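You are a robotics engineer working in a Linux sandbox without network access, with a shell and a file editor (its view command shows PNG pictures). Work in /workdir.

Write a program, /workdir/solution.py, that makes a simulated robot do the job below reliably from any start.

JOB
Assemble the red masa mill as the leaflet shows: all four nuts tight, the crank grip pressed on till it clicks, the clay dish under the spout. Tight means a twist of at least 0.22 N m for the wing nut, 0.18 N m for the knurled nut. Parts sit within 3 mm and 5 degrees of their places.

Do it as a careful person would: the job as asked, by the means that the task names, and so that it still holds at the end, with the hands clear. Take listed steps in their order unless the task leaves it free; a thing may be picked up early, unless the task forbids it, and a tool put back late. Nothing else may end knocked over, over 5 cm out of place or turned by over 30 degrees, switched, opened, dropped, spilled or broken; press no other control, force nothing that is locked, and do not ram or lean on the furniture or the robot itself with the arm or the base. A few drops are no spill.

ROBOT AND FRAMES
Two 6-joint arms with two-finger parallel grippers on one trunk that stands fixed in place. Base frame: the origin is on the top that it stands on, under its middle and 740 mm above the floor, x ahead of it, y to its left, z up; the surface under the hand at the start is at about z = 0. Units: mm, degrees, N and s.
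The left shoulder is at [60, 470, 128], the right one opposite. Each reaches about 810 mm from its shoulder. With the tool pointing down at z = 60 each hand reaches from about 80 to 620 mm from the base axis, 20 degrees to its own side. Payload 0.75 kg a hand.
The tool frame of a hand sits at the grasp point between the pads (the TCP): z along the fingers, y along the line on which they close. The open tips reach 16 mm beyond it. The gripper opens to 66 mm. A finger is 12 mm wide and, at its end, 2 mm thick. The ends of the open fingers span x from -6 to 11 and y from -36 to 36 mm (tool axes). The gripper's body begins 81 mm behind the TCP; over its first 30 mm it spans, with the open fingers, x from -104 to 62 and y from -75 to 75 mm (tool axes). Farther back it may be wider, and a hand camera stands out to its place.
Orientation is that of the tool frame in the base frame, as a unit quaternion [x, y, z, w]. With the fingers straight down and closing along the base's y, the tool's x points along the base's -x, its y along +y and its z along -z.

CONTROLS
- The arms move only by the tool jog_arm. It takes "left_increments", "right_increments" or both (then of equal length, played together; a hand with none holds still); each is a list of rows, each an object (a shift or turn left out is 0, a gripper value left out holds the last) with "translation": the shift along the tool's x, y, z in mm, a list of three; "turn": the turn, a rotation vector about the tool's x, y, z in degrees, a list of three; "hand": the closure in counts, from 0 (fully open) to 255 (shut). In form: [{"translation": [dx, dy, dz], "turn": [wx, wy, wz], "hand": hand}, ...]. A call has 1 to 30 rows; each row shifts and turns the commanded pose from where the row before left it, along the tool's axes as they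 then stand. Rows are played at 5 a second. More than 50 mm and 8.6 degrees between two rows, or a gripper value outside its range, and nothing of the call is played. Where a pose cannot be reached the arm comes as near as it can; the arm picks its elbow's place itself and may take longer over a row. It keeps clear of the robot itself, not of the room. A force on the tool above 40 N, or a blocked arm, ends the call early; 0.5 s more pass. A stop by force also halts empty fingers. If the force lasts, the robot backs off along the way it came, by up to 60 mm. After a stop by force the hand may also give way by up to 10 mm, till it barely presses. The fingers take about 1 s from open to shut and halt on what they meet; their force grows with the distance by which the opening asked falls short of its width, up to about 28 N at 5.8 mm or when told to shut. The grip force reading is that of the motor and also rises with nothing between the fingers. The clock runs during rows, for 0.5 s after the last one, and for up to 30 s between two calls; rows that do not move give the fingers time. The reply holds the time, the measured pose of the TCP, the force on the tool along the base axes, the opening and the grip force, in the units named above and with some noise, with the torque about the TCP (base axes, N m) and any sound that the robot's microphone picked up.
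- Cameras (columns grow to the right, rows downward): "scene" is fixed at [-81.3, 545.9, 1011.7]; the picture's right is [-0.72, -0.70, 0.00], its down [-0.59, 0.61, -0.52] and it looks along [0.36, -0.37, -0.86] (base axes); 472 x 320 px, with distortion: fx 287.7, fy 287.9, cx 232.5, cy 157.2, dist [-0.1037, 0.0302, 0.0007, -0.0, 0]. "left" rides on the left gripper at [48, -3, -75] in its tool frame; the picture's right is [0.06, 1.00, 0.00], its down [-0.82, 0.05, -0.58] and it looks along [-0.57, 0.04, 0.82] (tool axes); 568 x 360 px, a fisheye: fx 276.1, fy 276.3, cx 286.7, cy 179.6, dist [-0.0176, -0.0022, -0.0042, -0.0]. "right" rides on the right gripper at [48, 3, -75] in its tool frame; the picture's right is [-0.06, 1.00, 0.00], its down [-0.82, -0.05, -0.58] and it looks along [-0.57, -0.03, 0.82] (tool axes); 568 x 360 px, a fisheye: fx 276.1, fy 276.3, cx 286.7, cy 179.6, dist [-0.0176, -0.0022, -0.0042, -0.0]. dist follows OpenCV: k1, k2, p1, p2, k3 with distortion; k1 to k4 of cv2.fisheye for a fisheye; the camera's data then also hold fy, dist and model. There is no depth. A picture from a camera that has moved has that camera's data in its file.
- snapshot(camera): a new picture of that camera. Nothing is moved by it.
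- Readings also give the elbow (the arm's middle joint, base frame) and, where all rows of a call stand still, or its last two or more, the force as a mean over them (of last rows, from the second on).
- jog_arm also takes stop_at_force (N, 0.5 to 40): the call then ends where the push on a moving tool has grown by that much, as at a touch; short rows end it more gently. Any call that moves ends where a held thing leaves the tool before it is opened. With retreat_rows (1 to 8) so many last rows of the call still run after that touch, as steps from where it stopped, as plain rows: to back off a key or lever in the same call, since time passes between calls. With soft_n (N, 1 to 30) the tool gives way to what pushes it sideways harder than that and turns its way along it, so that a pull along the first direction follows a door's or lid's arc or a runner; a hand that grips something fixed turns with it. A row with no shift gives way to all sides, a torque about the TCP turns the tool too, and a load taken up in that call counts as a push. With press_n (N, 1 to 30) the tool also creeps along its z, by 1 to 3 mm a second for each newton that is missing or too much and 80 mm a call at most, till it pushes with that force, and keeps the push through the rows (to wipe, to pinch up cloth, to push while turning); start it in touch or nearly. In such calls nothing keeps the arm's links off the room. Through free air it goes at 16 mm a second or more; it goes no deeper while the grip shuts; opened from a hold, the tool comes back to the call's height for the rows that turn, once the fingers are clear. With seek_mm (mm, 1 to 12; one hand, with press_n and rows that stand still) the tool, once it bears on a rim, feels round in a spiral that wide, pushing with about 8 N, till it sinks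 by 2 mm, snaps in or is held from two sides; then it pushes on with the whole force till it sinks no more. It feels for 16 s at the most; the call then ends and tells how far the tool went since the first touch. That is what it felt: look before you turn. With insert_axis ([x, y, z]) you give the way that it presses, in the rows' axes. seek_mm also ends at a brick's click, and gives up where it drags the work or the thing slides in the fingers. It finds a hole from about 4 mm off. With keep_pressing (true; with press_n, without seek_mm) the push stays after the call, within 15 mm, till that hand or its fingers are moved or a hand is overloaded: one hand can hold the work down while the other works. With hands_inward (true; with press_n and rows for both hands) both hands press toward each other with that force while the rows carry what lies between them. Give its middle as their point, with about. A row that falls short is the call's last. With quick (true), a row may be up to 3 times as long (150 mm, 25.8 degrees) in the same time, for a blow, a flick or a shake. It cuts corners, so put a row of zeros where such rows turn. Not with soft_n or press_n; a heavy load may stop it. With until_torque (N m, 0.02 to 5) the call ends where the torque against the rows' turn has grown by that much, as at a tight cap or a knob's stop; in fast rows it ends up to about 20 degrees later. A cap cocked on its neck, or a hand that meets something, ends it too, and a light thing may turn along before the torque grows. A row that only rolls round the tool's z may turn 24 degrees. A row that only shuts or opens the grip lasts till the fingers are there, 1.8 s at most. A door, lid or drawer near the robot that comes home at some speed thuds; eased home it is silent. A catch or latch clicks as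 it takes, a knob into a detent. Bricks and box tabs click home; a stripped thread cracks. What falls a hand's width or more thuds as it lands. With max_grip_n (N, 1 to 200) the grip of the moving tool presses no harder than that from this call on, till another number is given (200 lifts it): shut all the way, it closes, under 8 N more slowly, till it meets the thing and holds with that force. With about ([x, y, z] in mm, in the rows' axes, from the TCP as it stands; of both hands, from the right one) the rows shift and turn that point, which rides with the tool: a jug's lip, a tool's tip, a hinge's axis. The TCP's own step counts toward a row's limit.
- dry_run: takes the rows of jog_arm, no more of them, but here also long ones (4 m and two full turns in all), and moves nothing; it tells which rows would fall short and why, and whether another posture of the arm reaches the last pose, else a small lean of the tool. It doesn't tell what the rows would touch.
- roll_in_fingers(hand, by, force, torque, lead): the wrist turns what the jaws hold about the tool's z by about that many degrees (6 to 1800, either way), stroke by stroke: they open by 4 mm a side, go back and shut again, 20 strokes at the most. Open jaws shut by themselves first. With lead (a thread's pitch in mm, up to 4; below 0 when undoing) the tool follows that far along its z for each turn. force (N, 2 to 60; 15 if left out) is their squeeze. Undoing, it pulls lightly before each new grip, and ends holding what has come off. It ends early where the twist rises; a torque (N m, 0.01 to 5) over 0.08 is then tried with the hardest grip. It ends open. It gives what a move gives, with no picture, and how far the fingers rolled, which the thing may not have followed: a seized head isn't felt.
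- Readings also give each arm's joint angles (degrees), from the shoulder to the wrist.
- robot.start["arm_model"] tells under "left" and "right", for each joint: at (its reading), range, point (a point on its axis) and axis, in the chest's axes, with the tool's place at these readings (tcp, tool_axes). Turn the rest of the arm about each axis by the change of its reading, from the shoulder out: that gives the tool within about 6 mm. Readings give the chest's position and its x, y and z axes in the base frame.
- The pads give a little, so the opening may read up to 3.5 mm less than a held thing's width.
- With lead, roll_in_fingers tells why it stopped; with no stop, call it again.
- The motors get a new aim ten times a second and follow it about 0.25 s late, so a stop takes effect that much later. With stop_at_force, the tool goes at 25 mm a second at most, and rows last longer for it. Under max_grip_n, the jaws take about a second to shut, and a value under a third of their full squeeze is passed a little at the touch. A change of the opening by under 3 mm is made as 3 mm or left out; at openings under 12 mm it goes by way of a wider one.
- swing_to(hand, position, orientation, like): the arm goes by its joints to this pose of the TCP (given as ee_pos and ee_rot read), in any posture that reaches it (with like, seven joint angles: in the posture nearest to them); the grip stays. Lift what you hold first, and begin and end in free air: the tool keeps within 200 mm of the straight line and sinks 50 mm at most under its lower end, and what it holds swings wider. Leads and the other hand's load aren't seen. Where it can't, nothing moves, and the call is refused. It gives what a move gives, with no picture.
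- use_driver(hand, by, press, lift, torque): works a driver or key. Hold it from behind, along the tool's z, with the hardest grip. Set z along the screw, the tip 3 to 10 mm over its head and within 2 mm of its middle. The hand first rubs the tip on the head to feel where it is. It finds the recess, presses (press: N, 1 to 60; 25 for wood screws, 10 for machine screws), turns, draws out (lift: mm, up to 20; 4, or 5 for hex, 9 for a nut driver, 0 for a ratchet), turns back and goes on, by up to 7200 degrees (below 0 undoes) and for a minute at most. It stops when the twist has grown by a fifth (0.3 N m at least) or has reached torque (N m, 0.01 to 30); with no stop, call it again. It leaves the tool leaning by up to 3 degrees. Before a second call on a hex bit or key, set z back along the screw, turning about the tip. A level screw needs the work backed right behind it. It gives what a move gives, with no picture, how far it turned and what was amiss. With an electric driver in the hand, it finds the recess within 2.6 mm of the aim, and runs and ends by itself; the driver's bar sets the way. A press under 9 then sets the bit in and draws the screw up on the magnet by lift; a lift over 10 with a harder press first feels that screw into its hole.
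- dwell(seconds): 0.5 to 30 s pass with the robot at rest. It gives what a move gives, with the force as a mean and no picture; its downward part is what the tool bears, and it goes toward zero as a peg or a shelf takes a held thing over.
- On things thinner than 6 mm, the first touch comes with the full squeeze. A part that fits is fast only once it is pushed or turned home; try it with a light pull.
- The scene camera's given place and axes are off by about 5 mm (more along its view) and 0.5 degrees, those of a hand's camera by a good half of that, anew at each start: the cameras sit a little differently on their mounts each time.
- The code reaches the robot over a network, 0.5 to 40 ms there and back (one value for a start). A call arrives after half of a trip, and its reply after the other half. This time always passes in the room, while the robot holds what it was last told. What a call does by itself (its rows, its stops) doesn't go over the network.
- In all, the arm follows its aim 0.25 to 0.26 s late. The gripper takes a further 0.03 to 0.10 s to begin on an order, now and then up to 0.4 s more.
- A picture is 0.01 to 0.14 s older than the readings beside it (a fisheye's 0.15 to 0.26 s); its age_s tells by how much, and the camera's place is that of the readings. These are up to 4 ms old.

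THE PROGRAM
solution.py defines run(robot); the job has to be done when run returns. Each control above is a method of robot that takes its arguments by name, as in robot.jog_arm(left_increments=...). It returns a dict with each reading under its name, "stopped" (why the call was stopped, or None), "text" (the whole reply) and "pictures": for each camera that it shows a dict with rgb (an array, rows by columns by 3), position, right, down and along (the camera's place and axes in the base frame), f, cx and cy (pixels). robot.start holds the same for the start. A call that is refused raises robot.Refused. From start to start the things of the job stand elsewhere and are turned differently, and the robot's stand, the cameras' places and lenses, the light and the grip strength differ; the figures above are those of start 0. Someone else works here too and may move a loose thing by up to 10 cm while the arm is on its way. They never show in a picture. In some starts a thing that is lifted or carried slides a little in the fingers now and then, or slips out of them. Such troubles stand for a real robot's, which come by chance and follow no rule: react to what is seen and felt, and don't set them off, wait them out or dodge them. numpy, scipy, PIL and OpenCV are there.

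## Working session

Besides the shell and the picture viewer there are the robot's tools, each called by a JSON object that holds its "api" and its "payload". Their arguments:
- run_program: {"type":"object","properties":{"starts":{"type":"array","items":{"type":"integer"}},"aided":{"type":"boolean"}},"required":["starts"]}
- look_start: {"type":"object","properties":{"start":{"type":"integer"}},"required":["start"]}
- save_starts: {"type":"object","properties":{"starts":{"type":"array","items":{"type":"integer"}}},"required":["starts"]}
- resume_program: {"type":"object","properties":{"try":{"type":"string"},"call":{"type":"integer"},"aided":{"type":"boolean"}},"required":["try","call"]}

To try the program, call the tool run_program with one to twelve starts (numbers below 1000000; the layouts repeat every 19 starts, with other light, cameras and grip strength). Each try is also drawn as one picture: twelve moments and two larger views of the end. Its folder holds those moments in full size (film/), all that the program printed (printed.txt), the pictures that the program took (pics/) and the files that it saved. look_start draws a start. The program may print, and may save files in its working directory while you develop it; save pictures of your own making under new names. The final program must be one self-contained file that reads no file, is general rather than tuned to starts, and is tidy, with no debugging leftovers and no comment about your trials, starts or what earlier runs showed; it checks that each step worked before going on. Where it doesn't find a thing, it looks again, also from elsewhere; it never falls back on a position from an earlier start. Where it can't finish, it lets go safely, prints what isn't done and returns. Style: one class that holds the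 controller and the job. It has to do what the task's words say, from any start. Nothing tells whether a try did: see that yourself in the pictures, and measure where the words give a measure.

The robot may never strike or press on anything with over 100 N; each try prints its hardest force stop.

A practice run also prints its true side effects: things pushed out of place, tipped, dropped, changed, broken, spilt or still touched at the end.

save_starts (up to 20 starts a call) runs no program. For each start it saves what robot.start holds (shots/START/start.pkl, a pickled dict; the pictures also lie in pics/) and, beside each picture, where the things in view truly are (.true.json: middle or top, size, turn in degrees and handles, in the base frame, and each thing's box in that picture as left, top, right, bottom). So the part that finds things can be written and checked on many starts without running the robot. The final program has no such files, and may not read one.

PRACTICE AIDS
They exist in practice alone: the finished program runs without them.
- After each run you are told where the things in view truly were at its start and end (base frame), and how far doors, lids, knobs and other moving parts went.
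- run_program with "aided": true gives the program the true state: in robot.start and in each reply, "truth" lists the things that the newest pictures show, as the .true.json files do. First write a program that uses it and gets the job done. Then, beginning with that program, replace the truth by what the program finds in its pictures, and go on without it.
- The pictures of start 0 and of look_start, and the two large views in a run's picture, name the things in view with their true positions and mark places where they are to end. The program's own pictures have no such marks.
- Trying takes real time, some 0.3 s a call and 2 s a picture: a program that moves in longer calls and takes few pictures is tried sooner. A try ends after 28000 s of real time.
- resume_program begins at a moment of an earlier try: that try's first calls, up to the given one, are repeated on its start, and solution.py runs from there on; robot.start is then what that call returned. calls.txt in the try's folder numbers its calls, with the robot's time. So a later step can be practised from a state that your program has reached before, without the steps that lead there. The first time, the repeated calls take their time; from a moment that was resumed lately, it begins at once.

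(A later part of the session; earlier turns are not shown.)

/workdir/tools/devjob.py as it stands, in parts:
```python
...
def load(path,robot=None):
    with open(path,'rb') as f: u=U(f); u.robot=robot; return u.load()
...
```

```bash
cd /workdir; sed -n 420,810p src/g_job.py
```

```text
            self.park(self.other(arm))
            snapshots += [self.photograph(arm, np.array([*target, 0.0]), 310) for target in targets[arm]]
        return [snapshot for snapshot in snapshots if snapshot]

    def find_mill(self, snapshots):
        """The mill is the largest red patch."""
        patches = []
        for snapshot in snapshots:
            red, green, blue = np.moveaxis(cv2.blur(np.asarray(snapshot[0]['rgb'], np.float32), (3, 3)) + 8, 2, 0)
            mask = (red > 1.4 * green) & (red > 1.3 * blue) & (green < 1.3 * blue)
            _, _, stats, middles = cv2.connectedComponentsWithStats(mask.astype(np.uint8))
            patches += [(area, middle, snapshot) for area, middle in zip(stats[1:, 4], middles[1:])]
        for _, middle, snapshot in sorted(patches, key=lambda patch: -patch[0])[:4]:
            view, fits = self.view(snapshot), []
            spot = view.spot(middle, 65)
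            for yaw in (0, 12, -12):
                self.believe(self.mill, upright(*spot[:2], 0, yaw), spread(15, 15, 0.01, 0.01, 0.01, 4))
                doubt = self.belief.doubt(self.dependence(view, self.mill))
                fit = view.fit(self.mill.shape, inverse(view.eye()) @ self.mill.place, doubt, keep=10)
                fits += [fit] if fit else []
            best = max(fits, key=lambda fit: fit.support, default=None)
            if best and best.support > 0.45:
                place = view.eye() @ best.place
                self.believe(self.mill, upright(*place[:2, 3], 0, yaw_of(place)), spread(20, 20, 0.01, 0.01, 0.01, 4))
                self.belief.update(self.dependence(view, self.mill), *best.evidence(inverse(view.eye()) @ self.mill.place))
                return
        raise Trouble('the mill is not in sight')

    def calibrate(self, snapshots):
        """Finds each arm's joint and camera errors from pictures of the mill, which is bolted down."""
        looks = {self.left: [(260, 35, 25, 40), (260, -20, 30, -45), (250, 10, 0, 85), (250, 10, 5, -80), (280, 15, 42, 0),
                             (230, 20, 0, 0)],
                 self.right: [(340, 0, 35, 0), (320, -25, 40, 35), (320, 20, 40, -40), (330, 0, 35, 80), (330, 0, 35, -80),
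                              (400, -5, 45, 0)]}
        for arm in self.arms:
            self.park(self.other(arm))
            for distance, turn, lean, roll in looks[arm]:
                snapshot = self.photograph(arm, carry(self.mill.place, (0, 0, 80)), distance, turn, (lean, lean + 8), roll)
                if snapshot:
                    snapshots.append(snapshot)
                    self.learn_from_mill(snapshot)
        for share in (0.5, 0.3):
            self.doubt_arms(share)
            self.belief.reset((self.mill, 'place'), spread(3, 3, 0.01, 0.01, 0.01, 0.5))
            for arm in self.arms:
                for snapshot in [snapshot for snapshot in snapshots if snapshot[1] is arm][:3]:
                    self.learn_mount(snapshot)
            seen = [snapshot[1] for snapshot in snapshots if self.learn_from_mill(snapshot)]
        if min(seen.count(arm) for arm in self.arms) < 4:
            raise Trouble('the mill does not show clearly enough')
        self.doubt_arms(0)
        self.belief.reset((self.mill, 'place'), np.zeros((6, 6)))

    def get_ready(self):
        for arm in self.arms:
            self.take_over(arm)
        self.doubt_arms(1)
        snapshots = self.survey()
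        for arm in self.arms:
            self.learn_mount(next(snapshot for snapshot in snapshots if snapshot[1] is arm))
        self.find_mill(snapshots)
        self.calibrate(snapshots)
        return snapshots

    # Choosing grips ----------------------------------------------------------------------------

    def strain(self, arm, obstacles, tool, width):
        """What speaks against a tool pose: little room and awkward joints. Infinite where it cannot be."""
        joints = arm.joints_for(tool, 4)
        gap = 0 if joints is None else self.hand_gap(arm, obstacles, joints, width, 3, 12)
        if gap < 2.5:
            return np.inf
        return 250 / gap ** 2 - 1.7 + (joints[3] / 70) ** 2 + (joints[5] / 130) ** 4 + (37 / joints[2]) ** 4 + (22 / joints[4]) ** 4

    @staticmethod
    def headroom(obstacles, thing, place):
        """How far a thing has to be raised from a place to be free of all that is beside it and through it."""
        points = np.vstack([carry(place, thing.fine), place[:3, 3]])
        beside = cKDTree(points[:, :2]).query(obstacles.data[:, :2], distance_upper_bound=12)[0] < 12
        return max(obstacles.data[beside & (obstacles.data[:, 2] < 260), 2].max(initial=0) - place[2, 3], 0) + ROOMY

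    def landing(self, arm, obstacles, tool, width, rise, drop):
        """The strain of setting a thing down, and how far above its goal it has to be let go."""
        if arm.joints_for(raised(tool, rise), 1) is None:
            return np.inf, 0
        worst, best = 0, (np.inf, 0)
        for height in np.r_[np.arange(0, drop + 1, 4), np.arange(drop + 6, rise, 8)][::-1]:
            worst = max(worst, self.strain(arm, obstacles, raised(tool, height), width + 7))
            if worst == np.inf:
                break
            best = min(best, (worst + height / 4, height)) if height <= drop else best
        return best

    def choose(self, arm, thing, start, goals, drop=0):
        """The best way for an arm to take a thing from its start to one of the goals."""
        obstacles, best, landings = self.obstacles(arm, [thing, self.other(arm)]), Way(np.inf), {}
        rise = self.headroom(obstacles, thing, goals[0])
        takes = [(grip.cost + self.strain(arm, obstacles, start @ grip.tool, grip.width + 12), grip) for grip in thing.grips]
        for cost, grip in sorted(takes, key=lambda take: take[0]):
            if cost >= best.cost:
                break
            if self.way_out(arm, obstacles, arm.joints_for(start @ grip.tool), grip.width + 12) is None:
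                continue
            for goal in goals:
                key = np.round(goal @ grip.tool + 1e-4, 2).tobytes()
                if key not in landings:
                    landings[key] = self.landing(arm, obstacles, goal @ grip.tool, grip.width, rise, drop)
                if cost + landings[key][0] < best.cost:
                    best = Way(cost + landings[key][0], arm, grip, goal, landings[key][1])
        return best

    def seat_of(self, thing, height=0):
        """Where a part belongs, or a place straight over that."""
        return self.named[thing.onto].place @ thing.seat @ upright(0, 0, height, thing.turn)

    @staticmethod
    def lying(thing):
        """Where a thing lies, taken as level on its support; a round one as not turned."""
        return upright(*thing.place[:2, 3], thing.stand[1][2, 3] if thing.stand else thing.rest, yaw_of(thing.place) * bool(thing.period))

    def restaging(self, arm, thing, goals):
        """The best way for an arm to put a thing on a free spot from which the left hand can take it to its seat."""
        obstacles, start, spots, best = self.obstacles(arm, [thing, self.other(arm)]), self.lying(thing), [], Way(np.inf)
        takes = [grip for grip in thing.grips if self.strain(arm, obstacles, start @ grip.tool, grip.width + 12) < 30]
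        for x, y, yaw in itertools.product(range(200, 330, 20), range(-160, 340, 20), range(0, thing.period or 1, 30)):
            spot = upright(x, y, 0, yaw)
            room = self.gap(obstacles, carry(spot, thing.coarse), 50) if takes else 0
            if room > 12:
                costs = [next((grip.cost for grip in grips if hand.joints_for(spot @ grip.tool, 5) is not None), np.inf)
                         for hand, grips in ((arm, takes if thing.period else thing.grips), (self.left, thing.grips))]
                spots.append((sum(costs) - room / 10 + np.hypot(x - 250, y) / 100, spot))
        for _, spot in sorted(spots, key=lambda spot: spot[0])[:60:3]:
            onward = self.choose(self.left, thing, spot, goals, thing.drop)
            if onward.cost < best.cost:
                way = self.choose(arm, thing, start, [spun(spot, turn) for turn in ((0,) if thing.period else ROUND)], 4)
                best = min(best, dataclasses.replace(way, cost=way.cost + onward.cost + 3, final=False))
                if best.cost < 12 + onward.drop / 4:
                    break
        return best

    def plan(self, thing):
        """The best way to bring a part to its seat: by either hand, or by way of a better spot on the table."""
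        thing.turn = 0
        goals, best = [spun(self.seat_of(thing), turn) for turn in thing.turns], Way(np.inf)
        for arm, handicap in zip(self.arms, (0, 3)):
            if best.cost > 8 + best.drop / 4:
                way = self.choose(arm, thing, self.lying(thing), goals, thing.drop)
                best = min(best, dataclasses.replace(way, cost=way.cost + handicap))
        for arm in self.arms:
            if best.final and best.cost > 12 + best.drop / 4 and thing.name != 'spindle':
                best = min(best, self.restaging(arm, thing, goals))
        if best.arm is None:
            raise Trouble(f'no hand can bring the {thing.name} to its place')
        thing.turn = yaw_of(inverse(self.seat_of(thing)) @ best.goal) * best.final
        return best

    # Taking ------------------------------------------------------------------------------------

    def settle(self, arm, tool, point, within=0.5, tries=6):
        """Moves to a pose and corrects with three joints, until this point of the tool is close to its place."""
        if span(arm.tool(), tool) > 3:
            self.slide(arm, tool, 6, rest=1)
        for _ in range(tries):
            at = carry(arm.tool(), point)
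            if np.linalg.norm((carry(tool, point) - at) * (1, 1, 0.5)) < within:
                break
            turns = np.linalg.pinv(arm.levers(arm.joints, at).T * (1, 1, 0.3, 0, 1, 0)) @ (carry(tool, point) - at)
            self.glide(arm, [arm.joints + turns * (1, 1, 0.3, 0, 1, 0)], 3, rest=1)

    def orient(self, view, thing):
        """Turns the belief about a thing to where its straight edges match the picture best."""
        place, scores = inverse(view.eye()) @ thing.where(), {}
        for turn in np.arange(-thing.period / 2, thing.period / 2, 3):
            points, tangents = view.visible(thing.shape, spun(place, turn))
            if len(points) >= 12:
                scores[turn] = view.refine(points, tangents, spun(place, turn), spun(place, turn), spread(*[0.3] * 6), (3, 2.5)).support
        thing.place = spun(thing.place, max(scores, key=scores.get, default=0))

    def sight(self, arm, thing):
        """A close look at a thing on the table; True if it is about where it was believed to be."""
        view = self.view(self.snapshot(arm))
        self.believe(thing, thing.place if thing.period else upright(*thing.place[:3, 3]), ON_TABLE)
        if not self.locate(view, thing):
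            return False
        if thing.name in ('grinding plate', 'worm'):
            self.orient(view, thing)
            self.believe(thing, thing.place, ON_TABLE)
            self.locate(view, thing)
        return True

    def hover(self, arm, tool, width):
        """A pose on the way in to a tool pose, from which the camera sees what the fingers will meet."""
        obstacles = self.obstacles(arm)
        out = self.way_out(arm, obstacles, arm.joints_for(tool, 0), width)
        if not out:
            raise Trouble(f'the {arm.side} hand finds no way in')
        last = arm.tool(out[-1])
        farther = shifted(tool, 42 * unit(last[:3, 3] - tool[:3, 3]))
        joints = arm.joints_for(farther)
        return farther if len(out) < 7 and joints is not None and self.hand_gap(arm, obstacles, joints, width) > ROOMY else last

    def close_in(self, arm, tool, width):
        """From the hover over a thing: goes in and shuts the fingers on it."""
        self.settle(arm, shifted(tool, 14 * unit(arm.tool()[:3, 3] - tool[:3, 3])), PINCH[:3, 3], 1.5)
        self.settle(arm, tool, PINCH[:3, 3], 0.9, 14)
        self.set_fingers(arm, 0)
        if not -5 < arm.width - width < 4 or arm.width < 0.5:
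            raise Trouble(f'the {arm.side} fingers closed to {arm.width} mm, not to {width} mm')

    def grasp(self, thing, way):
        """Takes hold of a thing, lifts it a little and looks how it is held."""
        arm, tool = way.arm, upright(*thing.place[:3, 3], yaw_of(thing.place) * bool(thing.period)) @ way.grip.tool
        self.close_in(arm, tool, way.grip.width)
        off = inverse(arm.tool()) @ tool
        self.believe(thing, pose(off[:3, 3] * (1, 0, 1), off[:3, :3]) @ inverse(way.grip.tool), IN_HAND, arm)
        thing.stand, thing.rest = None, 0
        self.slide(arm, raised(arm.tool(), 24), 6, rest=2)
        if not self.look([arm], [thing]):
            raise Trouble(f'the {thing.name} does not show in the hand')

    def let_go(self, arm, thing, place, doubt):
        self.set_fingers(arm, min(arm.width + 8, OPEN))
        self.believe(thing, place, doubt)

    def set_down(self, arm, thing, spot, drop):
        self.travel(arm, raised(spot, 24) @ inverse(thing.place))
        self.look([arm], [thing])
        self.slide(arm, raised(spot, -1) @ inverse(thing.place), 5, rest=1, lead=np.zeros(6))
        self.let_go(arm, thing, spot, ON_TABLE)
        self.leave(arm)

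    def find(self, arm, thing):
        """Looks again for a thing that is not where it was: first around there, then all over the table."""
        sought = self.named[thing.stand[0]] if thing.stand else thing
        if thing.place is not None:
            spot = thing.where()[:3, 3] * (1, 1, 0)
            snapshots = [self.photograph(arm, spot, 290, turn) for turn in (-20, 20)]
            if not self.search([snapshot for snapshot in snapshots if snapshot], [sought], spot[:2] - 180, spot[:2] + 180):
                return
        if self.search(self.survey(), [sought], *TABLE):
            raise Trouble(f'the {thing.name} is nowhere to be seen')

    def fetch(self, thing):
        """Gets a part into the hand that will fit it, and returns that way."""
        for _ in range(8):
            if thing.place is None:
                self.find(self.left, thing)
            way, start = self.plan(thing), self.lying(thing)
            self.park(self.other(way.arm))
            width = way.grip.width + 12
            self.travel(way.arm, self.hover(way.arm, start @ way.grip.tool, width), width, rest=2)
            if not self.sight(way.arm, thing):
                self.find(way.arm, thing)
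            elif span(start, self.lying(thing)) < 35:
                self.grasp(thing, way)
                if way.final:
                    return way
                self.set_down(way.arm, thing, way.goal, way.drop)
        raise Trouble(f'the {thing.name} does not stay where it is seen')

    # Fitting -----------------------------------------------------------------------------------

    def offset(self, thing):
        """A part's place as seen from its seat."""
        return inverse(self.seat_of(thing)) @ thing.where()

    def watch(self, arm, thing):
        """Sends the free hand to where its camera sees a held part from the side as it goes to its seat."""
        holder, lookouts = thing.holder, []
        places = [self.seat_of(thing, height) for height in (0, *thing.gates)]
        tools = [place @ inverse(thing.place) for place in places]
        postures = [holder.joints_for(tool, 0) for tool in tools]
        obstacles = self.obstacles(arm, more=[holder.cloud(joints) for joints in postures if joints is not None])
        target = np.mean([carry(place, thing.coarse.mean(0)) for place in places], axis=0)
        target = (target + carry(self.mill.place, (0, 0, 150))) / 2
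        for distance, turn, lean in itertools.product((230, 260, 290, 340, 400), (0, 20, -20, 40, -40), (45, 35, 25)):
            tool = self.viewpoint(arm, target, distance, self.bearing(arm, target) + turn, lean)
            joints = arm.joints_for(tool, 6)
            if joints is not None and self.hand_gap(arm, obstacles, joints, OPEN, 8) > ROOMY + 8:
                eye = carry(inverse(tools[-1]) @ tool, arm.mount[:3, 3])
                hidden = hand_shape(round(holder.width)).hides(carry(thing.place, thing.coarse), eye).mean()
                lookouts.append((4 * hidden + distance / 100 + abs(turn) / 50 - lean / 40, tool))
        if not lookouts:
            raise Trouble(f'the {arm.side} hand has no room to watch from')
        self.travel(arm, min(lookouts, key=lambda lookout: lookout[0])[1], OPEN)

    def check_hold(self, arm, thing):
        """Looks with both hands at the mill and at the held part, which may have shifted in the fingers."""
        views = [self.view(self.snapshot(each)) for each in (arm, self.other(arm))]
        self.belief.loosen((arm, 'bias'), spread(0.3, 0.3, 0.3, 0.05, 0.05, 0.05))
        for known, view in itertools.product(dict.fromkeys([self.mill, self.named[thing.onto]]), views):
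            self.locate(view, known)
        for shift in (0.3, 3):
            self.belief.loosen((thing, 'place'), shift ** 2 * spread(1, 1, 1, 1.7, 1.7, 1.7))
            if any([self.locate(view, thing) for view in views]):
                return
        raise Trouble(f'the {thing.name} does not show in the hand')

    def hold_over(self, arm, thing, height, within=0.5, aside=(0, 0)):
        self.settle(arm, self.seat_of(thing, height) @ upright(*aside) @ inverse(thing.place), thing.place[:3, 3], within)

    def lower(self, arm, thing, height, pace=4, aside=(0, 0)):
        """Lowers a held part towards a height over its seat, and returns the height that it gets to."""
        self.slide(arm, self.seat_of(thing, height) @ upright(*aside) @ inverse(thing.place), pace, rest=1, lead=np.zeros(6))
        return self.offset(thing)[2, 3]

    def descend(self, arm, thing, height):
        """Lowers a held part in stages, and stops where it is held up; returns the height that it gets to."""
        now = self.offset(thing)[2, 3]
        for stage in np.linspace(now, height, int(abs(now - height) // 14) + 2)[1:]:
            now = self.lower(arm, thing, stage, 6)
            if now > stage + 4:
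                return self.lower(arm, thing, now - 1)
        return now

    def enter(self, arm, thing, gate):
        """Feels a held part into a narrow fit, trying farther and farther from where the cameras put it."""
        for attempt in range(20):
            aside = 0.8 * np.sqrt(attempt) * direction(137.5 * attempt)[:2]
            if attempt % 4 == 0:
                self.hold_over(arm, thing, gate + 5, 1.0)
                self.check_hold(arm, thing)
            self.hold_over(arm, thing, gate + 4, aside=aside)
            if self.lower(arm, thing, gate - 7, aside=aside) < gate - 3:
                return
            self.lower(arm, thing, gate + 4, aside=aside)
        raise Trouble(f'the {thing.name} does not go in')

    def bring(self, arm, thing):
        rise = self.headroom(self.obstacles(arm, [self.other(arm)]), thing, self.seat_of(thing))
        self.travel(arm, self.seat_of(thing, rise) @ inverse(thing.place))
        self.watch(self.other(arm), thing)
        self.check_hold(arm, thing)

    def inspect(self, thing, height):
        """Looks with both hands whether a part that was let go sits at this height over its seat."""
        self.believe(thing, self.seat_of(thing, height), spread(1.5, 1.5, 4, 1.5, 1.5, 4))
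        return self.look(self.arms, [thing])

    def fit(self, thing):
        """Takes a part to its seat and lets go of it there."""
        way = self.fetch(thing)
        arm = way.arm
        self.bring(arm, thing)
        for gate in thing.gates:
            self.enter(arm, thing, gate)
        self.descend(arm, thing, way.drop or thing.perch - 2)
        self.let_go(arm, thing, self.seat_of(thing, thing.perch), SEATED)
        self.leave(arm)
        self.inspect(thing, thing.perch)
        thing.seated = True

    # Screwing ----------------------------------------------------------------------------------

    def wrench_posture(self, arm, nut, point, width, stroke):
        """The joints at which a stroke of the wrist around a point can begin, with the hand as upright as may be."""
        obstacles, best = self.obstacles(arm, [nut]), (np.inf, None)
        for lean, azimuth in [(0, 0), *itertools.product(range(4, 25, 4), range(0, 360, 15))]:
            joints = arm.joints_for(pose(point, tool_axes(azimuth, lean)) @ pose((0, 0, -12)), 1)
            if joints is not None and lean / 4 < best[0]:
                rolls = [np.r_[joints[:5], roll] for roll in range(-170, 171, 10)]
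                gaps = np.array([self.hand_gap(arm, obstacles, each, width, 4, 12) for each in rolls])
                for end in range(stroke // 10, len(rolls)):
                    cost = lean / 4 + 100 / max(gaps[end - stroke // 10:end + 1].min(), 0.1) ** 2 + (45 / joints[2]) ** 4
                    best = min(best, (cost, rolls[end]), key=lambda option: option[0])
        if best[0] > 15:
            raise Trouble(f'there is no room to turn the {nut.name}')
        return best[1]

    def roll(self, arm, width, angle, step, **options):
        """Sets the fingers, then turns the wrist alone; returns why the call was stopped, if it was."""
        count = int(np.ceil(abs(angle) / step))
        rows = [{'hand': closure(width)}] + [{'turn': [0, 0, -angle / count]} for _ in range(count)]
        arm.aim = arm.aim + (0, 0, 0, 0, 0, angle)
        stopped = self.order('jog_arm', **{arm.side + '_increments': rows}, **options)['stopped']
        if stopped:
            self.take_over(arm)
        return stopped

    def twist(self, arm):
        """The torque with which the hand turns clockwise about its own axis."""
        return -np.dot(self.reply[arm.side + '_wrist_torque'], arm.tool()[:3, 2])

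    def straddle(self, arm, nut, height, stroke):
        """Puts the open fingers around a nut, ready for a stroke, and returns that tool pose."""
        tool = arm.tool(self.wrench_posture(arm, nut, self.seat_of(nut, height)[:3, 3], 42, stroke))
        self.travel(arm, tool @ pose((0, 0, -26)), 42, rest=2)
        self.belief.loosen((arm, 'bias'), spread(0.3, 0.3, 0.3, 0.05, 0.05, 0.05))
        self.look([arm], [self.mill])
        self.settle(arm, tool, (0, 0, 12), 0.8, 10)
        return tool
```

```bash
cd /workdir; cat tools/devjob.py tools/exp.py; cat solution.py
```

```text
import os; os.environ['OPENBLAS_NUM_THREADS']='1'; os.environ['OMP_NUM_THREADS']='1'
import sys,types,traceback
exec(open('/workdir/tools/dev.py').read()); cv2.setNumThreads(0)
import io
class Counted:
    def __init__(s,robot): s._l=[]; s._r=robot; s.start=robot.start; s.Refused=robot.Refused; s.n=0; s.t=0; s.real=0; s.truth={}; s.note(robot.start)
    def note(s,r):
        s.t=r.get('time_s',s.t); w=0
        s.last=r.get('truth') or getattr(s,'_l',[]); s._l=s.last
        for t in r.get('truth') or []:
            n=t['name']
            if n=='wing nut': n+=str(w); w+=1
            s.truth[n]=t
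    def __getattr__(s,name):
        def f(**kw):
            t=time.time(); s.n+=1; r=getattr(s._r,name)(**kw); s.real+=time.time()-t; s.note(r); return r
        return f
class P(pickle.Pickler):
    def persistent_id(s,o):
        if isinstance(o,Counted): return 'robot'
        if isinstance(o,type) and o.__name__ in ('Grip','Way','Arm','Thing','Shape','Belief','Dev','MillAssembler','Fit','View','Exp') : return o.__name__
class U(pickle.Unpickler):
    def persistent_load(s,k): return s.robot if k=='robot' else globals().get(k,Dev)
def save(o,path):
    with open(path,'wb') as f: P(f).dump(o)
def load(path,robot=None):
    with open(path,'rb') as f: u=U(f); u.robot=robot; return u.load()
def fmt(p): return '%s yaw %.1f tilt %.1f'%(p[:3,3].round(1),yaw_of(p),tilt_of(p))
def describe(T):
    z=T[:3,2]; lean=np.degrees(np.arccos(-z[2])); return '%s%.0f@%.0f'%('-' if T[2,0]>0.01 else '',lean,heading(z) if lean>1 else heading(-T[:3,0]))
def tw(p): t=to_twist(p); return np.r_[t[:3],t[3:]/DEG].round(1)
class Dev(MillAssembler):
    verbose=True; keep=True
    def __init__(s,robot):
        super().__init__(Counted(robot)); s.moves=[]; s.fits=[]; s.newmill=1
    def say(s,*a): print(f'[{s.robot.n} {s.robot.t:.0f}s]',*a,flush=True)
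    def log(s,*a):
        with open('log.txt','a') as f: print(f'[{s.robot.n} {s.robot.t:.0f}s]',*a,file=f)
    def order(s,control,**kw):
        r=super().order(control,**kw)
        if control!='jog_arm' or r['stopped'] or 'sound' in r or any(w in r['text'] for w in ('click','thud','crack','reach')): s.log(control,r['stopped'],{k:v for k,v in r.items() if not k.startswith(('left_','right_','chest','head','text','pictures','truth','time_s','stopped'))},'|'.join(l for l in r['text'].split('\n') if not l.startswith(('left_','right_','chest','head','time_s')))[:500])
        return r
    def glide(s,arm,way,pace,rest=0,lead=None):
        q0,aim0,sag0=arm.joints,arm.aim,arm.sag
        super().glide(arm,way,pace,rest,lead)
        s.moves.append((s.robot.n,arm.side,q0,aim0,sag0,way[-1],way[-2] if len(way)>1 else q0,arm.aim,arm.joints,lead is None,arm.load and arm.load.name,s.reply[arm.side+'_force'],s.reply[arm.side+'_wrist_torque']))
    def snapshot(s,arm):
        r=super().snapshot(arm); r[0]['n']=s.robot.n; return r
    def view(s,snapshot):
        v=MillAssembler.view(snapshot); v.rgb=snapshot[0]['rgb']; v.n=snapshot[0].get('n',0); return v
    def locate(s,view,thing,least=0.35,**kw):
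        before=inverse(view.eye())@thing.where(); dep=s.dependence(view,thing); got=[]; orig=view.fit
        def fit(*a,**k): got.append((orig(*a,**k),a)); return got[-1][0]
        view.fit=fit; sur=[]; so=s.belief.surprise; s.belief.surprise=lambda *a:(sur.append(so(*a)),sur[-1])[1]
        try: r=super().locate(view,thing,least,**kw)
        finally: del view.fit; del s.belief.surprise
        f=got[-1][0] if got else None
        if f is None: s.log('fit',view.n,view.arm.side[0],thing.name,'hidden'); return r
        d=to_twist(inverse(before)@f.place)
        s.log('fit',view.n,view.arm.side[0],thing.name,'OK' if r else 'REJ','sup %.2f n %d sur %.1f'%(f.support,len(f.points),sur[-1] if sur else -1),'d',np.r_[d[:3],d[3:]/DEG].round(1),'dist %.0f'%np.linalg.norm(f.place[:3,3]))
        if s.keep:
            uv=view.project(carry(f.place,f.points)); c=(uv.max(0)+uv.min(0))/2; h=max((uv.max(0)-uv.min(0)).max()/2*1.3,25)
            im=draw(view,[(uv,(255,0,255) if r else (0,0,255))],(c[0],c[1],h),400); cv2.putText(im,'%d%s %s %.2f'%(view.n,view.arm.side[0],thing.name,f.support),(4,14),0,0.5,(0,255,255))
            os.makedirs('fits',exist_ok=True); cv2.imwrite('fits/%04d_%s.jpg'%(view.n,thing.name.replace(' ','_')),im)
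        return r
    def lower(s,arm,th,height,*a,**k):
        b=s.offset(th); r=super().lower(arm,th,height,*a,**k); t=lambda p:np.r_[to_twist(p)[:3],to_twist(p)[3:]/DEG].round(1)
        if height<b[2,3]: s.log('  lower',round(height,1),t(b),'->',t(s.offset(th)),np.array(s.reply[arm.side+'_force']))
        return r
    def plan(s,th):
        w=super().plan(th); s.say(th.name,th.place[:2,3].round(),w.arm.side[0],'%.1f'%w.cost,describe(s.lying(th)@w.grip.tool),'->',describe(w.goal@w.grip.tool),'drop',w.drop,'' if w.final else 'stage %s'%w.goal[:2,3]); return w
    def grasp(s,th,way):
        try: super().grasp(th,way)
        finally: s.log('held',way.arm.width,th.holder and tw(way.grip.tool@th.place))
    def find(s,arm,th):
        s.say(' FIND',th.name); super().find(arm,th); s.say(' found',fmt(th.place))
    def enter(s,arm,th,g):
        n=len(s.moves); s.tries=0; super().enter(arm,th,g); s.say(' gate',g,'moves',len(s.moves)-n,tw(s.offset(th)))
    def descend(s,arm,th,h):
        r=super().descend(arm,th,h); s.say(' down',round(h,1),tw(s.offset(th)),s.reply[arm.side+'_force']); return r
    def inspect(s,th,h):
        r=super().inspect(th,h); s.say(' inspect',bool(r),tw(s.offset(th)),s.true(th)); return r
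    def true(s,th):
        key={'spindle':'mill spindle','wiper':'masa wiper','worm':'feed worm','gasket':'ring gasket','hopper':'corn hopper','bridge':'bearing bridge','crank':'mill crank','washer':'crank washer','dish':'clay dish'}.get(th.name,th.name)
        return [(t['centre'][:2],t['foot_top_z'],t['yaw'],t['tilt']) for t in s.robot.last if t['name']==key and np.linalg.norm(th.where()[:2,3]-t['centre'][:2])<70]
    def checkpoint(s,name):
        save(s,f'ck_{name}.pkl'); s.say('checkpoint',name,'call',s.robot.n,'cpu %.0f real %.0f'%(time.process_time(),s.robot.real))
    @classmethod
    def resume(cls,robot,path):
        s=load(path,Counted(robot)); s.__class__=cls; s.reply=robot.start; s.moves=[]
        for a in s.arms: a.read(robot.start)
        new=make_things(); s.fixtures=Shape().turned([(45, 0), (45, 700)], (-10, 0)).solid(LEAFLET).cloud(12)
        for a,b in zip(s.things,new):
            for k,v in vars(b).items():
                if k not in ('place','holder','seated')+(('turn',) if 'turn' in vars(a) else ())+(('stand','rest') if 'gates' in vars(a) and k in ('stand','rest') and a.place is not None else ()): setattr(a,k,v)
        return s
exec(open('/workdir/tools/devjob.py').read())
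import glob,re
def start_no(): return int(re.search(r'start(\d+)',os.getcwd()).group(1))
def describe(T):
    z=T[:3,2]; lean=np.degrees(np.arccos(-z[2])); return '%s%.0f@%.0f'%('-' if T[2,0]>0.01 else '',lean,heading(z) if lean>1 else heading(-T[:3,0]))
def guard(f):
    def run(robot):
        box={}
        try: f(robot,box)
        except Exception:
            traceback.print_exc(file=sys.stdout,limit=-3)
            if 's' in box: save(box['s'],'fail.pkl')
        if 's' in box: pickle.dump(box['s'].moves,open('moves.pkl','wb'))
    return run
def tw(p): t=to_twist(p); return np.r_[t[:3],t[3:]/DEG].round(1)
def take(s,arm,th,goals,drop=0):
    for _ in range(3):
        start=s.lying(th); c,grip,goal,d=s.choose(arm,th,start,goals,drop)
        s.say(th.name,arm.side,'cost %.1f'%c,describe(start@grip),'->',describe(goal@grip),'drop',d)
        s.travel(arm,s.hover(arm,start@grip,th.width+12),th.width+12,rest=2)
        if not s.sight(arm,th): raise Trouble('not seen')
        s.say(' seen',tw(inverse(start)@th.place))
        if span(start,s.lying(th))<35: break
    s.grasp(arm,th,grip); s.say(' held w %.1f'%arm.width,tw(grip@th.place))
    return goal,d

def begin(robot,box,path=None):
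    s=box['s']=Dev.resume(robot,path or f'/workdir/v/found{start_no()}.pkl'); s.floor=0; s.keep=True
    if not getattr(s,'newmill',0): s.mill.place=raised(s.mill.place,-2); s.newmill=1
    if path is None:
        for a in s.arms: a.sag=np.zeros(6)
    return s

def take_part(s,arm,th):
    th.turn=0; base=s.seat_of(th)
    goal,d=take(s,arm,th,[spun(base,t) for t in th.turns],th.drop)
    th.turn=yaw_of(inverse(base)@goal); th.stand=None; th.let=d
    return d
def F(s,arm): return np.array(s.reply[arm.side+'_force'])
def bring(s,arm,th):
    rise=s.headroom(s.obstacles(arm),th,s.seat_of(th))
    s.travel(arm,s.seat_of(th,rise)@inverse(th.place)); s.watch(s.other(arm)); s.say('rise %.0f'%rise,s.check_hold(arm,th),tw(s.offset(th)))
def gate(s,arm,th,g):
    s.hold_over(arm,th,g+5,1.0); ok=s.check_hold(arm,th); s.hold_over(arm,th,g+3); s.say('gate',g,ok,tw(s.offset(th)),F(s,arm))
    h=s.lower(arm,th,g-6); s.say(' ->',tw(s.offset(th)),F(s,arm)); return h<g-2.5
def seat(s,arm,th,d=0):
    s.lower(arm,th,d-2 if d==0 else d,6); s.say('seat',tw(s.offset(th)),F(s,arm))
    s.let_go(arm,th,s.seat_of(th),spread(.5,.5,1,.3,.3,2)); s.say('let go',arm.width)
def truth(s,name):
    t=s.robot.truth.get(name); return t and {k:v for k,v in t.items() if k in('middle','turn','turned','tilt','turn_deg')}
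def load_view(s,path):
    import json
    p=json.load(open(path[:-4]+'.json')); p['rgb']=cv2.imread(path)[:,:,::-1]
    arm=s.left if 'left' in path.split('/')[-1] else s.right
    reading=camera_pose(p)@inverse(arm.given_mount); j=arm.solve(reading)
    return s.view((p,arm,j,arm.width)),j

def tr(s,name,cam='right',high=True):
    r=s.robot.snapshot(camera=cam)
    return [(t['centre'],t['yaw'],t['tilt'],t['foot_top_z']) for t in r['truth'] if t['name']==name and (not high or t['centre'][2]>50)]
def TQ(s,arm): return np.array(s.reply[arm.side+'_wrist_torque'])
exec(open('/workdir/tools/exp.py').read(),globals())
@guard
def run(robot,box):
    s=begin(robot,box,'/workdir/runs/025_start4/ck_upper.pkl')
    L,R=s.arms; arm=L
    for t in s.things[2:9]: t.seated=True
    nuts=[t for t in s.things if t.name=='wing nut']
    def st(t,pic=True): s.say(t,[(x[1],x[3][0]) for x in tr(s,'wing nut')] if pic else '',F(s,L),'T %.2f'%s.twist(L),'w',L.width,'q6 %.1f'%L.joints[5],'lag',(L.aim-L.joints)[5].round(1))
    for k,th in enumerate(nuts):
        s.fit(th); s.checkpoint('nut%d'%k)
        if k==0: R0=R.tool()
        T=s.straddle(arm,th,11.5,220); s.say(describe(T),L.joints)
        for i in range(11):
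            r=s.roll(arm,18,-215,24,until_torque=0.3)
            if i in(0,1,10) or r: st('fwd')
            if r: s.say(r); break
            s.roll(arm,42,215,24)
        s.leave(arm); s.checkpoint('run%d'%k)
```

```bash
cd /workdir; ls v | head -100; ls runs; ls start0/pics; cat start0/pics/000_scene.true.json 2>/dev/null | head -60; ls shots/4 shots/4/pics
```

```text
006_start15.pkl
006_start4.pkl
006_start8.pkl
a.png
a1.png
a2.png
b.png
c.png
cal6.pkl
finger.pkl
found0.pkl
found1.pkl
found10.pkl
found11.pkl
found12.pkl
found13.pkl
found14.pkl
found15.pkl
found16.pkl
found17.pkl
found18.pkl
found2.pkl
found3.pkl
found4.pkl
found5.pkl
found6.pkl
found7.pkl
found8.pkl
found9.pkl
j1.pkl
log.txt
mill.pkl
o1.txt
o15.txt
o18.txt
o2.txt
o4.txt
o8.txt
sagrows.pkl
002_start1
003_start0
004_start4
005_start4
006_start15
006_start4
006_start8
007_start15
007_start4
008_start1
008_start4
008_start8
009_start4
010_start1
010_start2
010_start3
010_start4
010_start5
010_start6
010_start7
010_start8
011_start0
011_start10
011_start11
011_start12
011_start13
011_start14
011_start15
011_start16
011_start17
011_start18
011_start9
012_start4
013_start4
014_start4
015_start4
016_start4
017_start4
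018_start4
019_start4
020_start4
021_start4
022_start4
023_start4
024_start4
025_start4
026_start4
027_start4
028_start4
029_start4
030_start4
031_start4
032_start4
033_start4
034_start4
035_start4
000_left.json
000_left.png
000_right.json
000_right.png
000_scene.json
000_scene.png
shots/4:
pics
start.pkl

shots/4/pics:
000_left.json
000_left.png
000_left.true.json
000_right.json
000_right.png
000_right.true.json
000_scene.json
000_scene.png
000_scene.true.json
```

{"api": "look_start", "payload": {"start": 4}}

```text
time_s: 0.0
left_ee_pos: [311.4, 169.5, 305.3]
left_ee_rot: [0.0, 1.0, 0.004, -0.003]
left_force: [0.5, -0.3, -0.1]
left_wrist_torque: [0.0, -0.03, 0.01]
left_width: 66.1
left_grasp_force: 0.1
left_joint angles: [50.1, 9.5, 0.0, 62.8, 0.0, 108.3, 50.0]
left_elbow: [128.9, 387.0, 414.0]
right_ee_pos: [270.3, -105.7, 305.2]
right_ee_rot: [-0.001, 1.0, -0.004, -0.003]
right_force: [-1.0, -0.1, 1.1]
right_wrist_torque: [-0.01, -0.01, -0.04]
right_width: 66.1
right_grasp_force: 0.1
right_joint angles: [60.0, 16.4, 0.0, 53.0, 0.0, 111.2, 59.9]
right_elbow: [131.0, -347.0, 398.9]
chest position: [-0.0, -0.2, 127.9]
chest axes: [[1.0, 0.0004, 0.0], [-0.0004, 1.0, 0.0], [0.0, 0.0, 1.0]]
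head pan, tilt: [8.7, 57.5]
pictures: runs/036_start4/pics/000_scene.png, runs/036_start4/pics/000_right.png, runs/036_start4/pics/000_left.png
```

```bash
cd /workdir; cat shots/4/pics/000_scene.true.json | python3 -c "
import json,sys
d=json.load(sys.stdin)
for t in (d if isinstance(d,list) else d.get('things',d)): print(t)
"; ls runs/004_start4/pics runs/003_start0/pics runs/002_start1/pics | head -80; cat tools/crop.py tools/up.py tools/mont.py
```

```text
{'name': 'bronze bush', 'centre': [342.0, -54.0, 11.0], 'size': [32.0, 30.0, 22.0], 'yaw': -79.0, 'tilt': 0, 'foot_top_z': [0.0, 22.0], 'box': [277, 149, 288, 162]}
{'name': 'mill spindle', 'centre': [166.0, -300.0, 98.0], 'size': [14.0, 14.0, 182.0], 'yaw': -64.0, 'tilt': 0, 'foot_top_z': [7.0, 189.0], 'box': [378, 197, 421, 230]}
{'name': 'masa wiper', 'centre': [247.0, 170.0, 9.0], 'size': [112.0, 112.0, 18.0], 'yaw': -13.0, 'tilt': 0, 'foot_top_z': [0.0, 18.0], 'box': [177, 158, 216, 195]}
{'name': 'grinding plate', 'centre': [284.0, 328.0, 12.0], 'size': [100.0, 100.0, 24.0], 'yaw': -93.0, 'tilt': 0, 'foot_top_z': [0.0, 24.0], 'box': [126, 142, 163, 174]}
{'name': 'corn hopper', 'centre': [456.0, 579.0, 35.0], 'size': [125.0, 125.0, 70.0], 'yaw': -81.0, 'tilt': 0, 'foot_top_z': [0.0, 70.0], 'box': [62, 77, 102, 114]}
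{'name': 'feed worm', 'centre': [304.0, -121.0, 17.0], 'size': [34.0, 34.0, 34.0], 'yaw': -96.0, 'tilt': 0, 'foot_top_z': [0.0, 34.0], 'box': [300, 163, 315, 177]}
{'name': 'ring gasket', 'centre': [243.0, 505.0, 16.0], 'size': [139.0, 139.0, 4.0], 'yaw': -89.0, 'tilt': 0, 'foot_top_z': [14.0, 18.0], 'box': [56, 140, 105, 183]}
{'name': 'upper plate', 'centre': [452.0, 352.0, 15.0], 'size': [174.0, 173.0, 30.0], 'yaw': -90.0, 'tilt': 0, 'foot_top_z': [0.0, 30.0], 'box': [122, 92, 178, 135]}
{'name': 'bearing bridge', 'centre': [616.0, -201.0, 7.0], 'size': [240.0, 36.0, 14.0], 'yaw': -98.0, 'tilt': 0, 'foot_top_z': [0.0, 14.0], 'box': [294, 83, 355, 102]}
{'name': 'nylon bush', 'centre': [363.0, -104.0, 12.0], 'size': [30.0, 29.0, 24.0], 'yaw': -92.0, 'tilt': 0, 'foot_top_z': [0.0, 24.0], 'box': [295, 145, 307, 157]}
{'name': 'mill crank', 'centre': [490.0, -90.0, 15.0], 'size': [137.0, 28.0, 30.0], 'yaw': -96.0, 'tilt': 0, 'foot_top_z': [0.0, 30.0], 'box': [278, 110, 319, 127]}
{'name': 'crank washer', 'centre': [144.0, -256.0, 39.0], 'size': [24.0, 24.0, 3.0], 'yaw': -64.0, 'tilt': 0, 'foot_top_z': [37.0, 40.0], 'box': [360, 226, 371, 238]}
{'name': 'clay dish', 'centre': [340.0, -288.0, 19.0], 'size': [110.0, 107.0, 39.0], 'yaw': -94.0, 'tilt': 0, 'foot_top_z': [0.0, 39.0], 'box': [349, 145, 391, 183]}
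{'name': 'wing nut', 'centre': [187.0, -24.0, 10.0], 'size': [34.0, 14.0, 19.0], 'yaw': -51.0, 'tilt': 0, 'foot_top_z': [0.0, 19.0], 'box': [261, 202, 272, 210]}
{'name': 'wing nut', 'centre': [130.0, -29.0, 10.0], 'size': [34.0, 14.0, 19.0], 'yaw': -34.0, 'tilt': 0, 'foot_top_z': [0.0, 19.0], 'box': [262, 223, 272, 234]}
{'name': 'wing nut', 'centre': [226.0, -111.0, 10.0], 'size': [34.0, 14.0, 19.0], 'yaw': -18.0, 'tilt': 0, 'foot_top_z': [0.0, 19.0], 'box': [299, 191, 305, 202]}
runs/002_start1/pics:
000_left.json
000_left.png
000_right.json
000_right.png
000_scene.json
000_scene.png

runs/003_start0/pics:
000_left.json
000_left.png
000_right.json
000_right.png
000_scene.json
000_scene.png
003_left.json
003_left.png
006_left.json
006_left.png
008_left.json
008_left.png
010_left.json
010_left.png
012_left.json
012_left.png
014_left.json
014_left.png
017_left.json
017_left.png
019_left.json
019_left.png
021_left.json
021_left.png
023_left.json
023_left.png
025_left.json
025_left.png
028_left.json
028_left.png
030_left.json
030_left.png

runs/004_start4/pics:
000_left.json
000_left.png
000_right.json
000_right.png
000_scene.json
000_scene.png
005_left.json
005_left.png
007_left.json
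007_left.png
010_left.json
010_left.png
011_right.json
011_right.png
013_left.json
013_left.png
020_left.json
020_left.png
022_left.json
022_left.png
024_left.json
024_left.png
027_left.json
027_left.png
029_left.json
029_left.png
031_left.json
031_left.png
034_left.json
034_left.png
036_left.json
036_left.png
039_left.json
039_left.png
043_right.json
043_right.png
045_right.json
import sys, cv2, numpy as np
# crop.py dst cols size gain  file:x:y:half ...   (square crops with pixel ticks)
dst=sys.argv[1]; cols=int(sys.argv[2]); size=int(sys.argv[3]); gain=float(sys.argv[4]); out=[]
for a in sys.argv[5:]:
    f,x,y,h=a.split(':'); x,y,h=int(x),int(y),int(h); im=cv2.imread(f); s=size/(2*h)
    M=np.array([[s,0,-(x-h)*s],[0,s,-(y-h)*s]]); im=cv2.warpAffine(im,M,(size,size),flags=cv2.INTER_CUBIC)
    im=(255*(im/255.)**(1/gain)).astype(np.uint8)
    st=10 if h<=60 else 20 if h<130 else 50
    for u in range((x-h)//st*st+st,x+h,st): cv2.line(im,(int((u-x+h)*s),0),(int((u-x+h)*s),6),(0,255,255)); cv2.putText(im,str(u),(int((u-x+h)*s)-12,18),0,0.35,(0,255,255))
    for v in range((y-h)//st*st+st,y+h,st): cv2.line(im,(0,int((v-y+h)*s)),(6,int((v-y+h)*s)),(0,255,255)); cv2.putText(im,str(v),(8,int((v-y+h)*s)+4),0,0.35,(0,255,255))
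    cv2.putText(im,f.split('/')[-1][:-4],(size-90,size-6),0,0.45,(255,255,0)); out.append(im)
while len(out)%cols: out.append(out[0]*0)
cv2.imwrite(dst,np.vstack([np.hstack(out[i:i+cols]) for i in range(0,len(out),cols)]))
import sys, cv2
# usage: up.py src dst scale [x0 y0 x1 y1]
im=cv2.imread(sys.argv[1]); s=float(sys.argv[3])
if len(sys.argv)>4:
    x0,y0,x1,y1=map(int,sys.argv[4:8]); im=im[y0:y1,x0:x1]
cv2.imwrite(sys.argv[2],cv2.resize(im,None,fx=s,fy=s,interpolation=cv2.INTER_CUBIC))
import sys, cv2, numpy as np
# usage: mont.py dst cols scale files...
dst=sys.argv[1]; cols=int(sys.argv[2]); s=float(sys.argv[3]); fs=sys.argv[4:]
ims=[]
for f in fs:
    im=cv2.imread(f); im=cv2.resize(im,None,fx=s,fy=s,interpolation=cv2.INTER_CUBIC if s>1 else cv2.INTER_AREA)
    cv2.putText(im,'/'.join(f.split('/')[-3:]).replace('pics/','').replace('.png',''),(4,14),0,0.5,(0,255,255),1)
    ims.append(im)
h=max(i.shape[0] for i in ims); w=max(i.shape[1] for i in ims)
rows=(len(ims)+cols-1)//cols
out=np.zeros((rows*h,cols*w,3),np.uint8)
for k,i in enumerate(ims): out[(k//cols)*h:(k//cols)*h+i.shape[0],(k%cols)*w:(k%cols)*w+i.shape[1]]=i
cv2.imwrite(dst,out)
```

View /workdir/runs/036_start4/pics/000_scene.png

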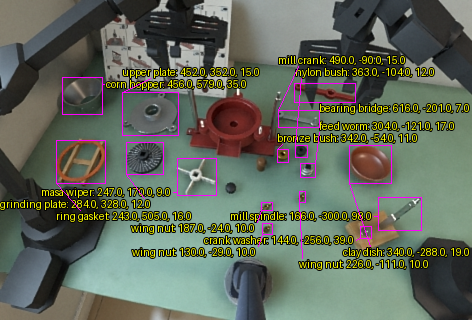

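```bash
cd /workdir; python3 tools/mont.py v/a.png 4 0.7 runs/003_start0/pics/0{06,08,10,12,14,17,19,21,23,25,28,30}_left.png
```

```text
(no output)
```

View /workdir/v/a.png

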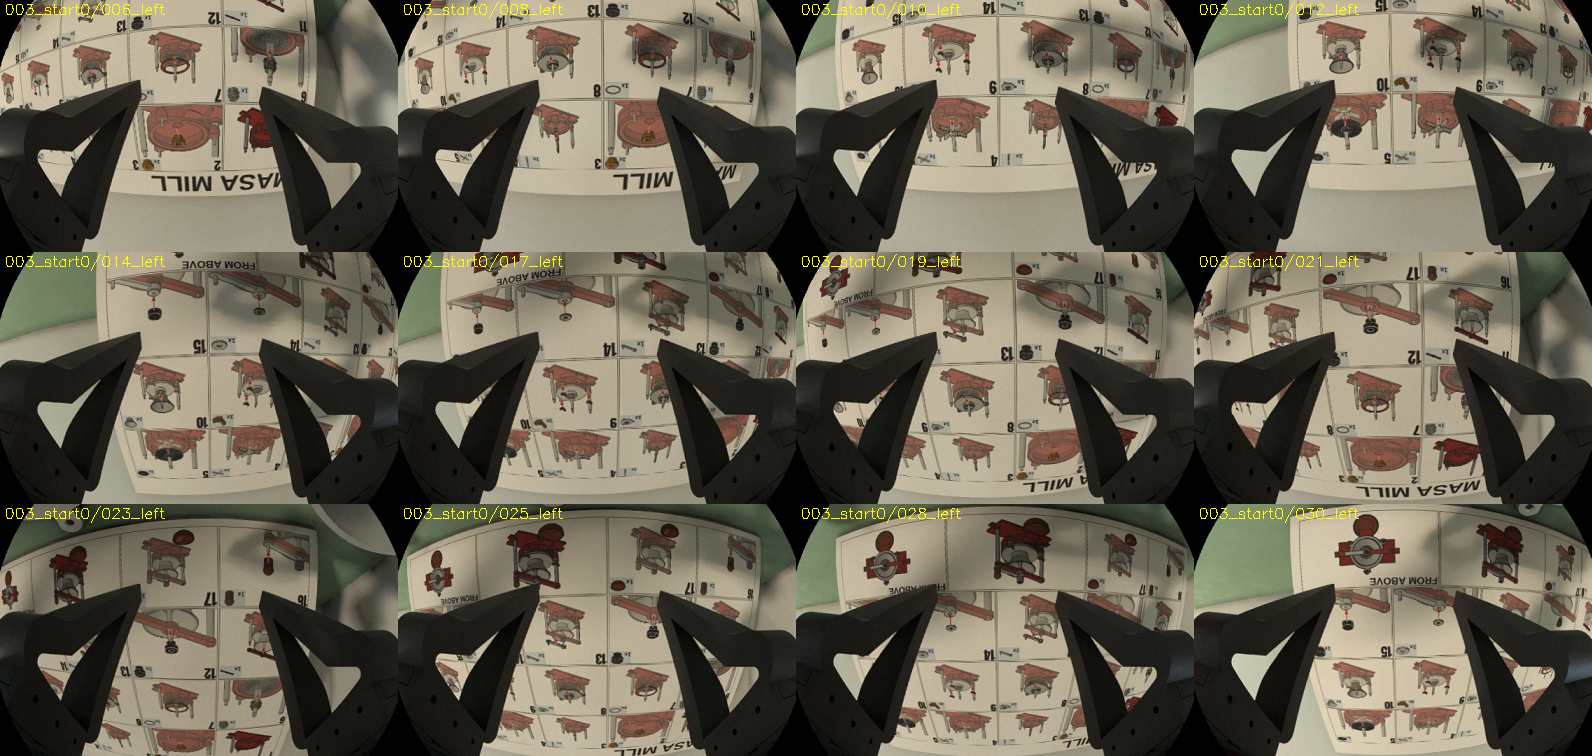

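```bash
cd /workdir; python3 -c "
import cv2,numpy as np
a=cv2.imread('runs/003_start0/pics/030_left.png')[0:130,170:520]; b=cv2.imread('runs/003_start0/pics/028_left.png')[0:130,60:410]
im=np.vstack([a,b])[::-1,::-1]; im=(255*(im/255.)**0.7).astype(np.uint8)
cv2.imwrite('v/a.png',cv2.resize(im,None,fx=4,fy=4,interpolation=cv2.INTER_CUBIC))"
```

```text
(no output)
```

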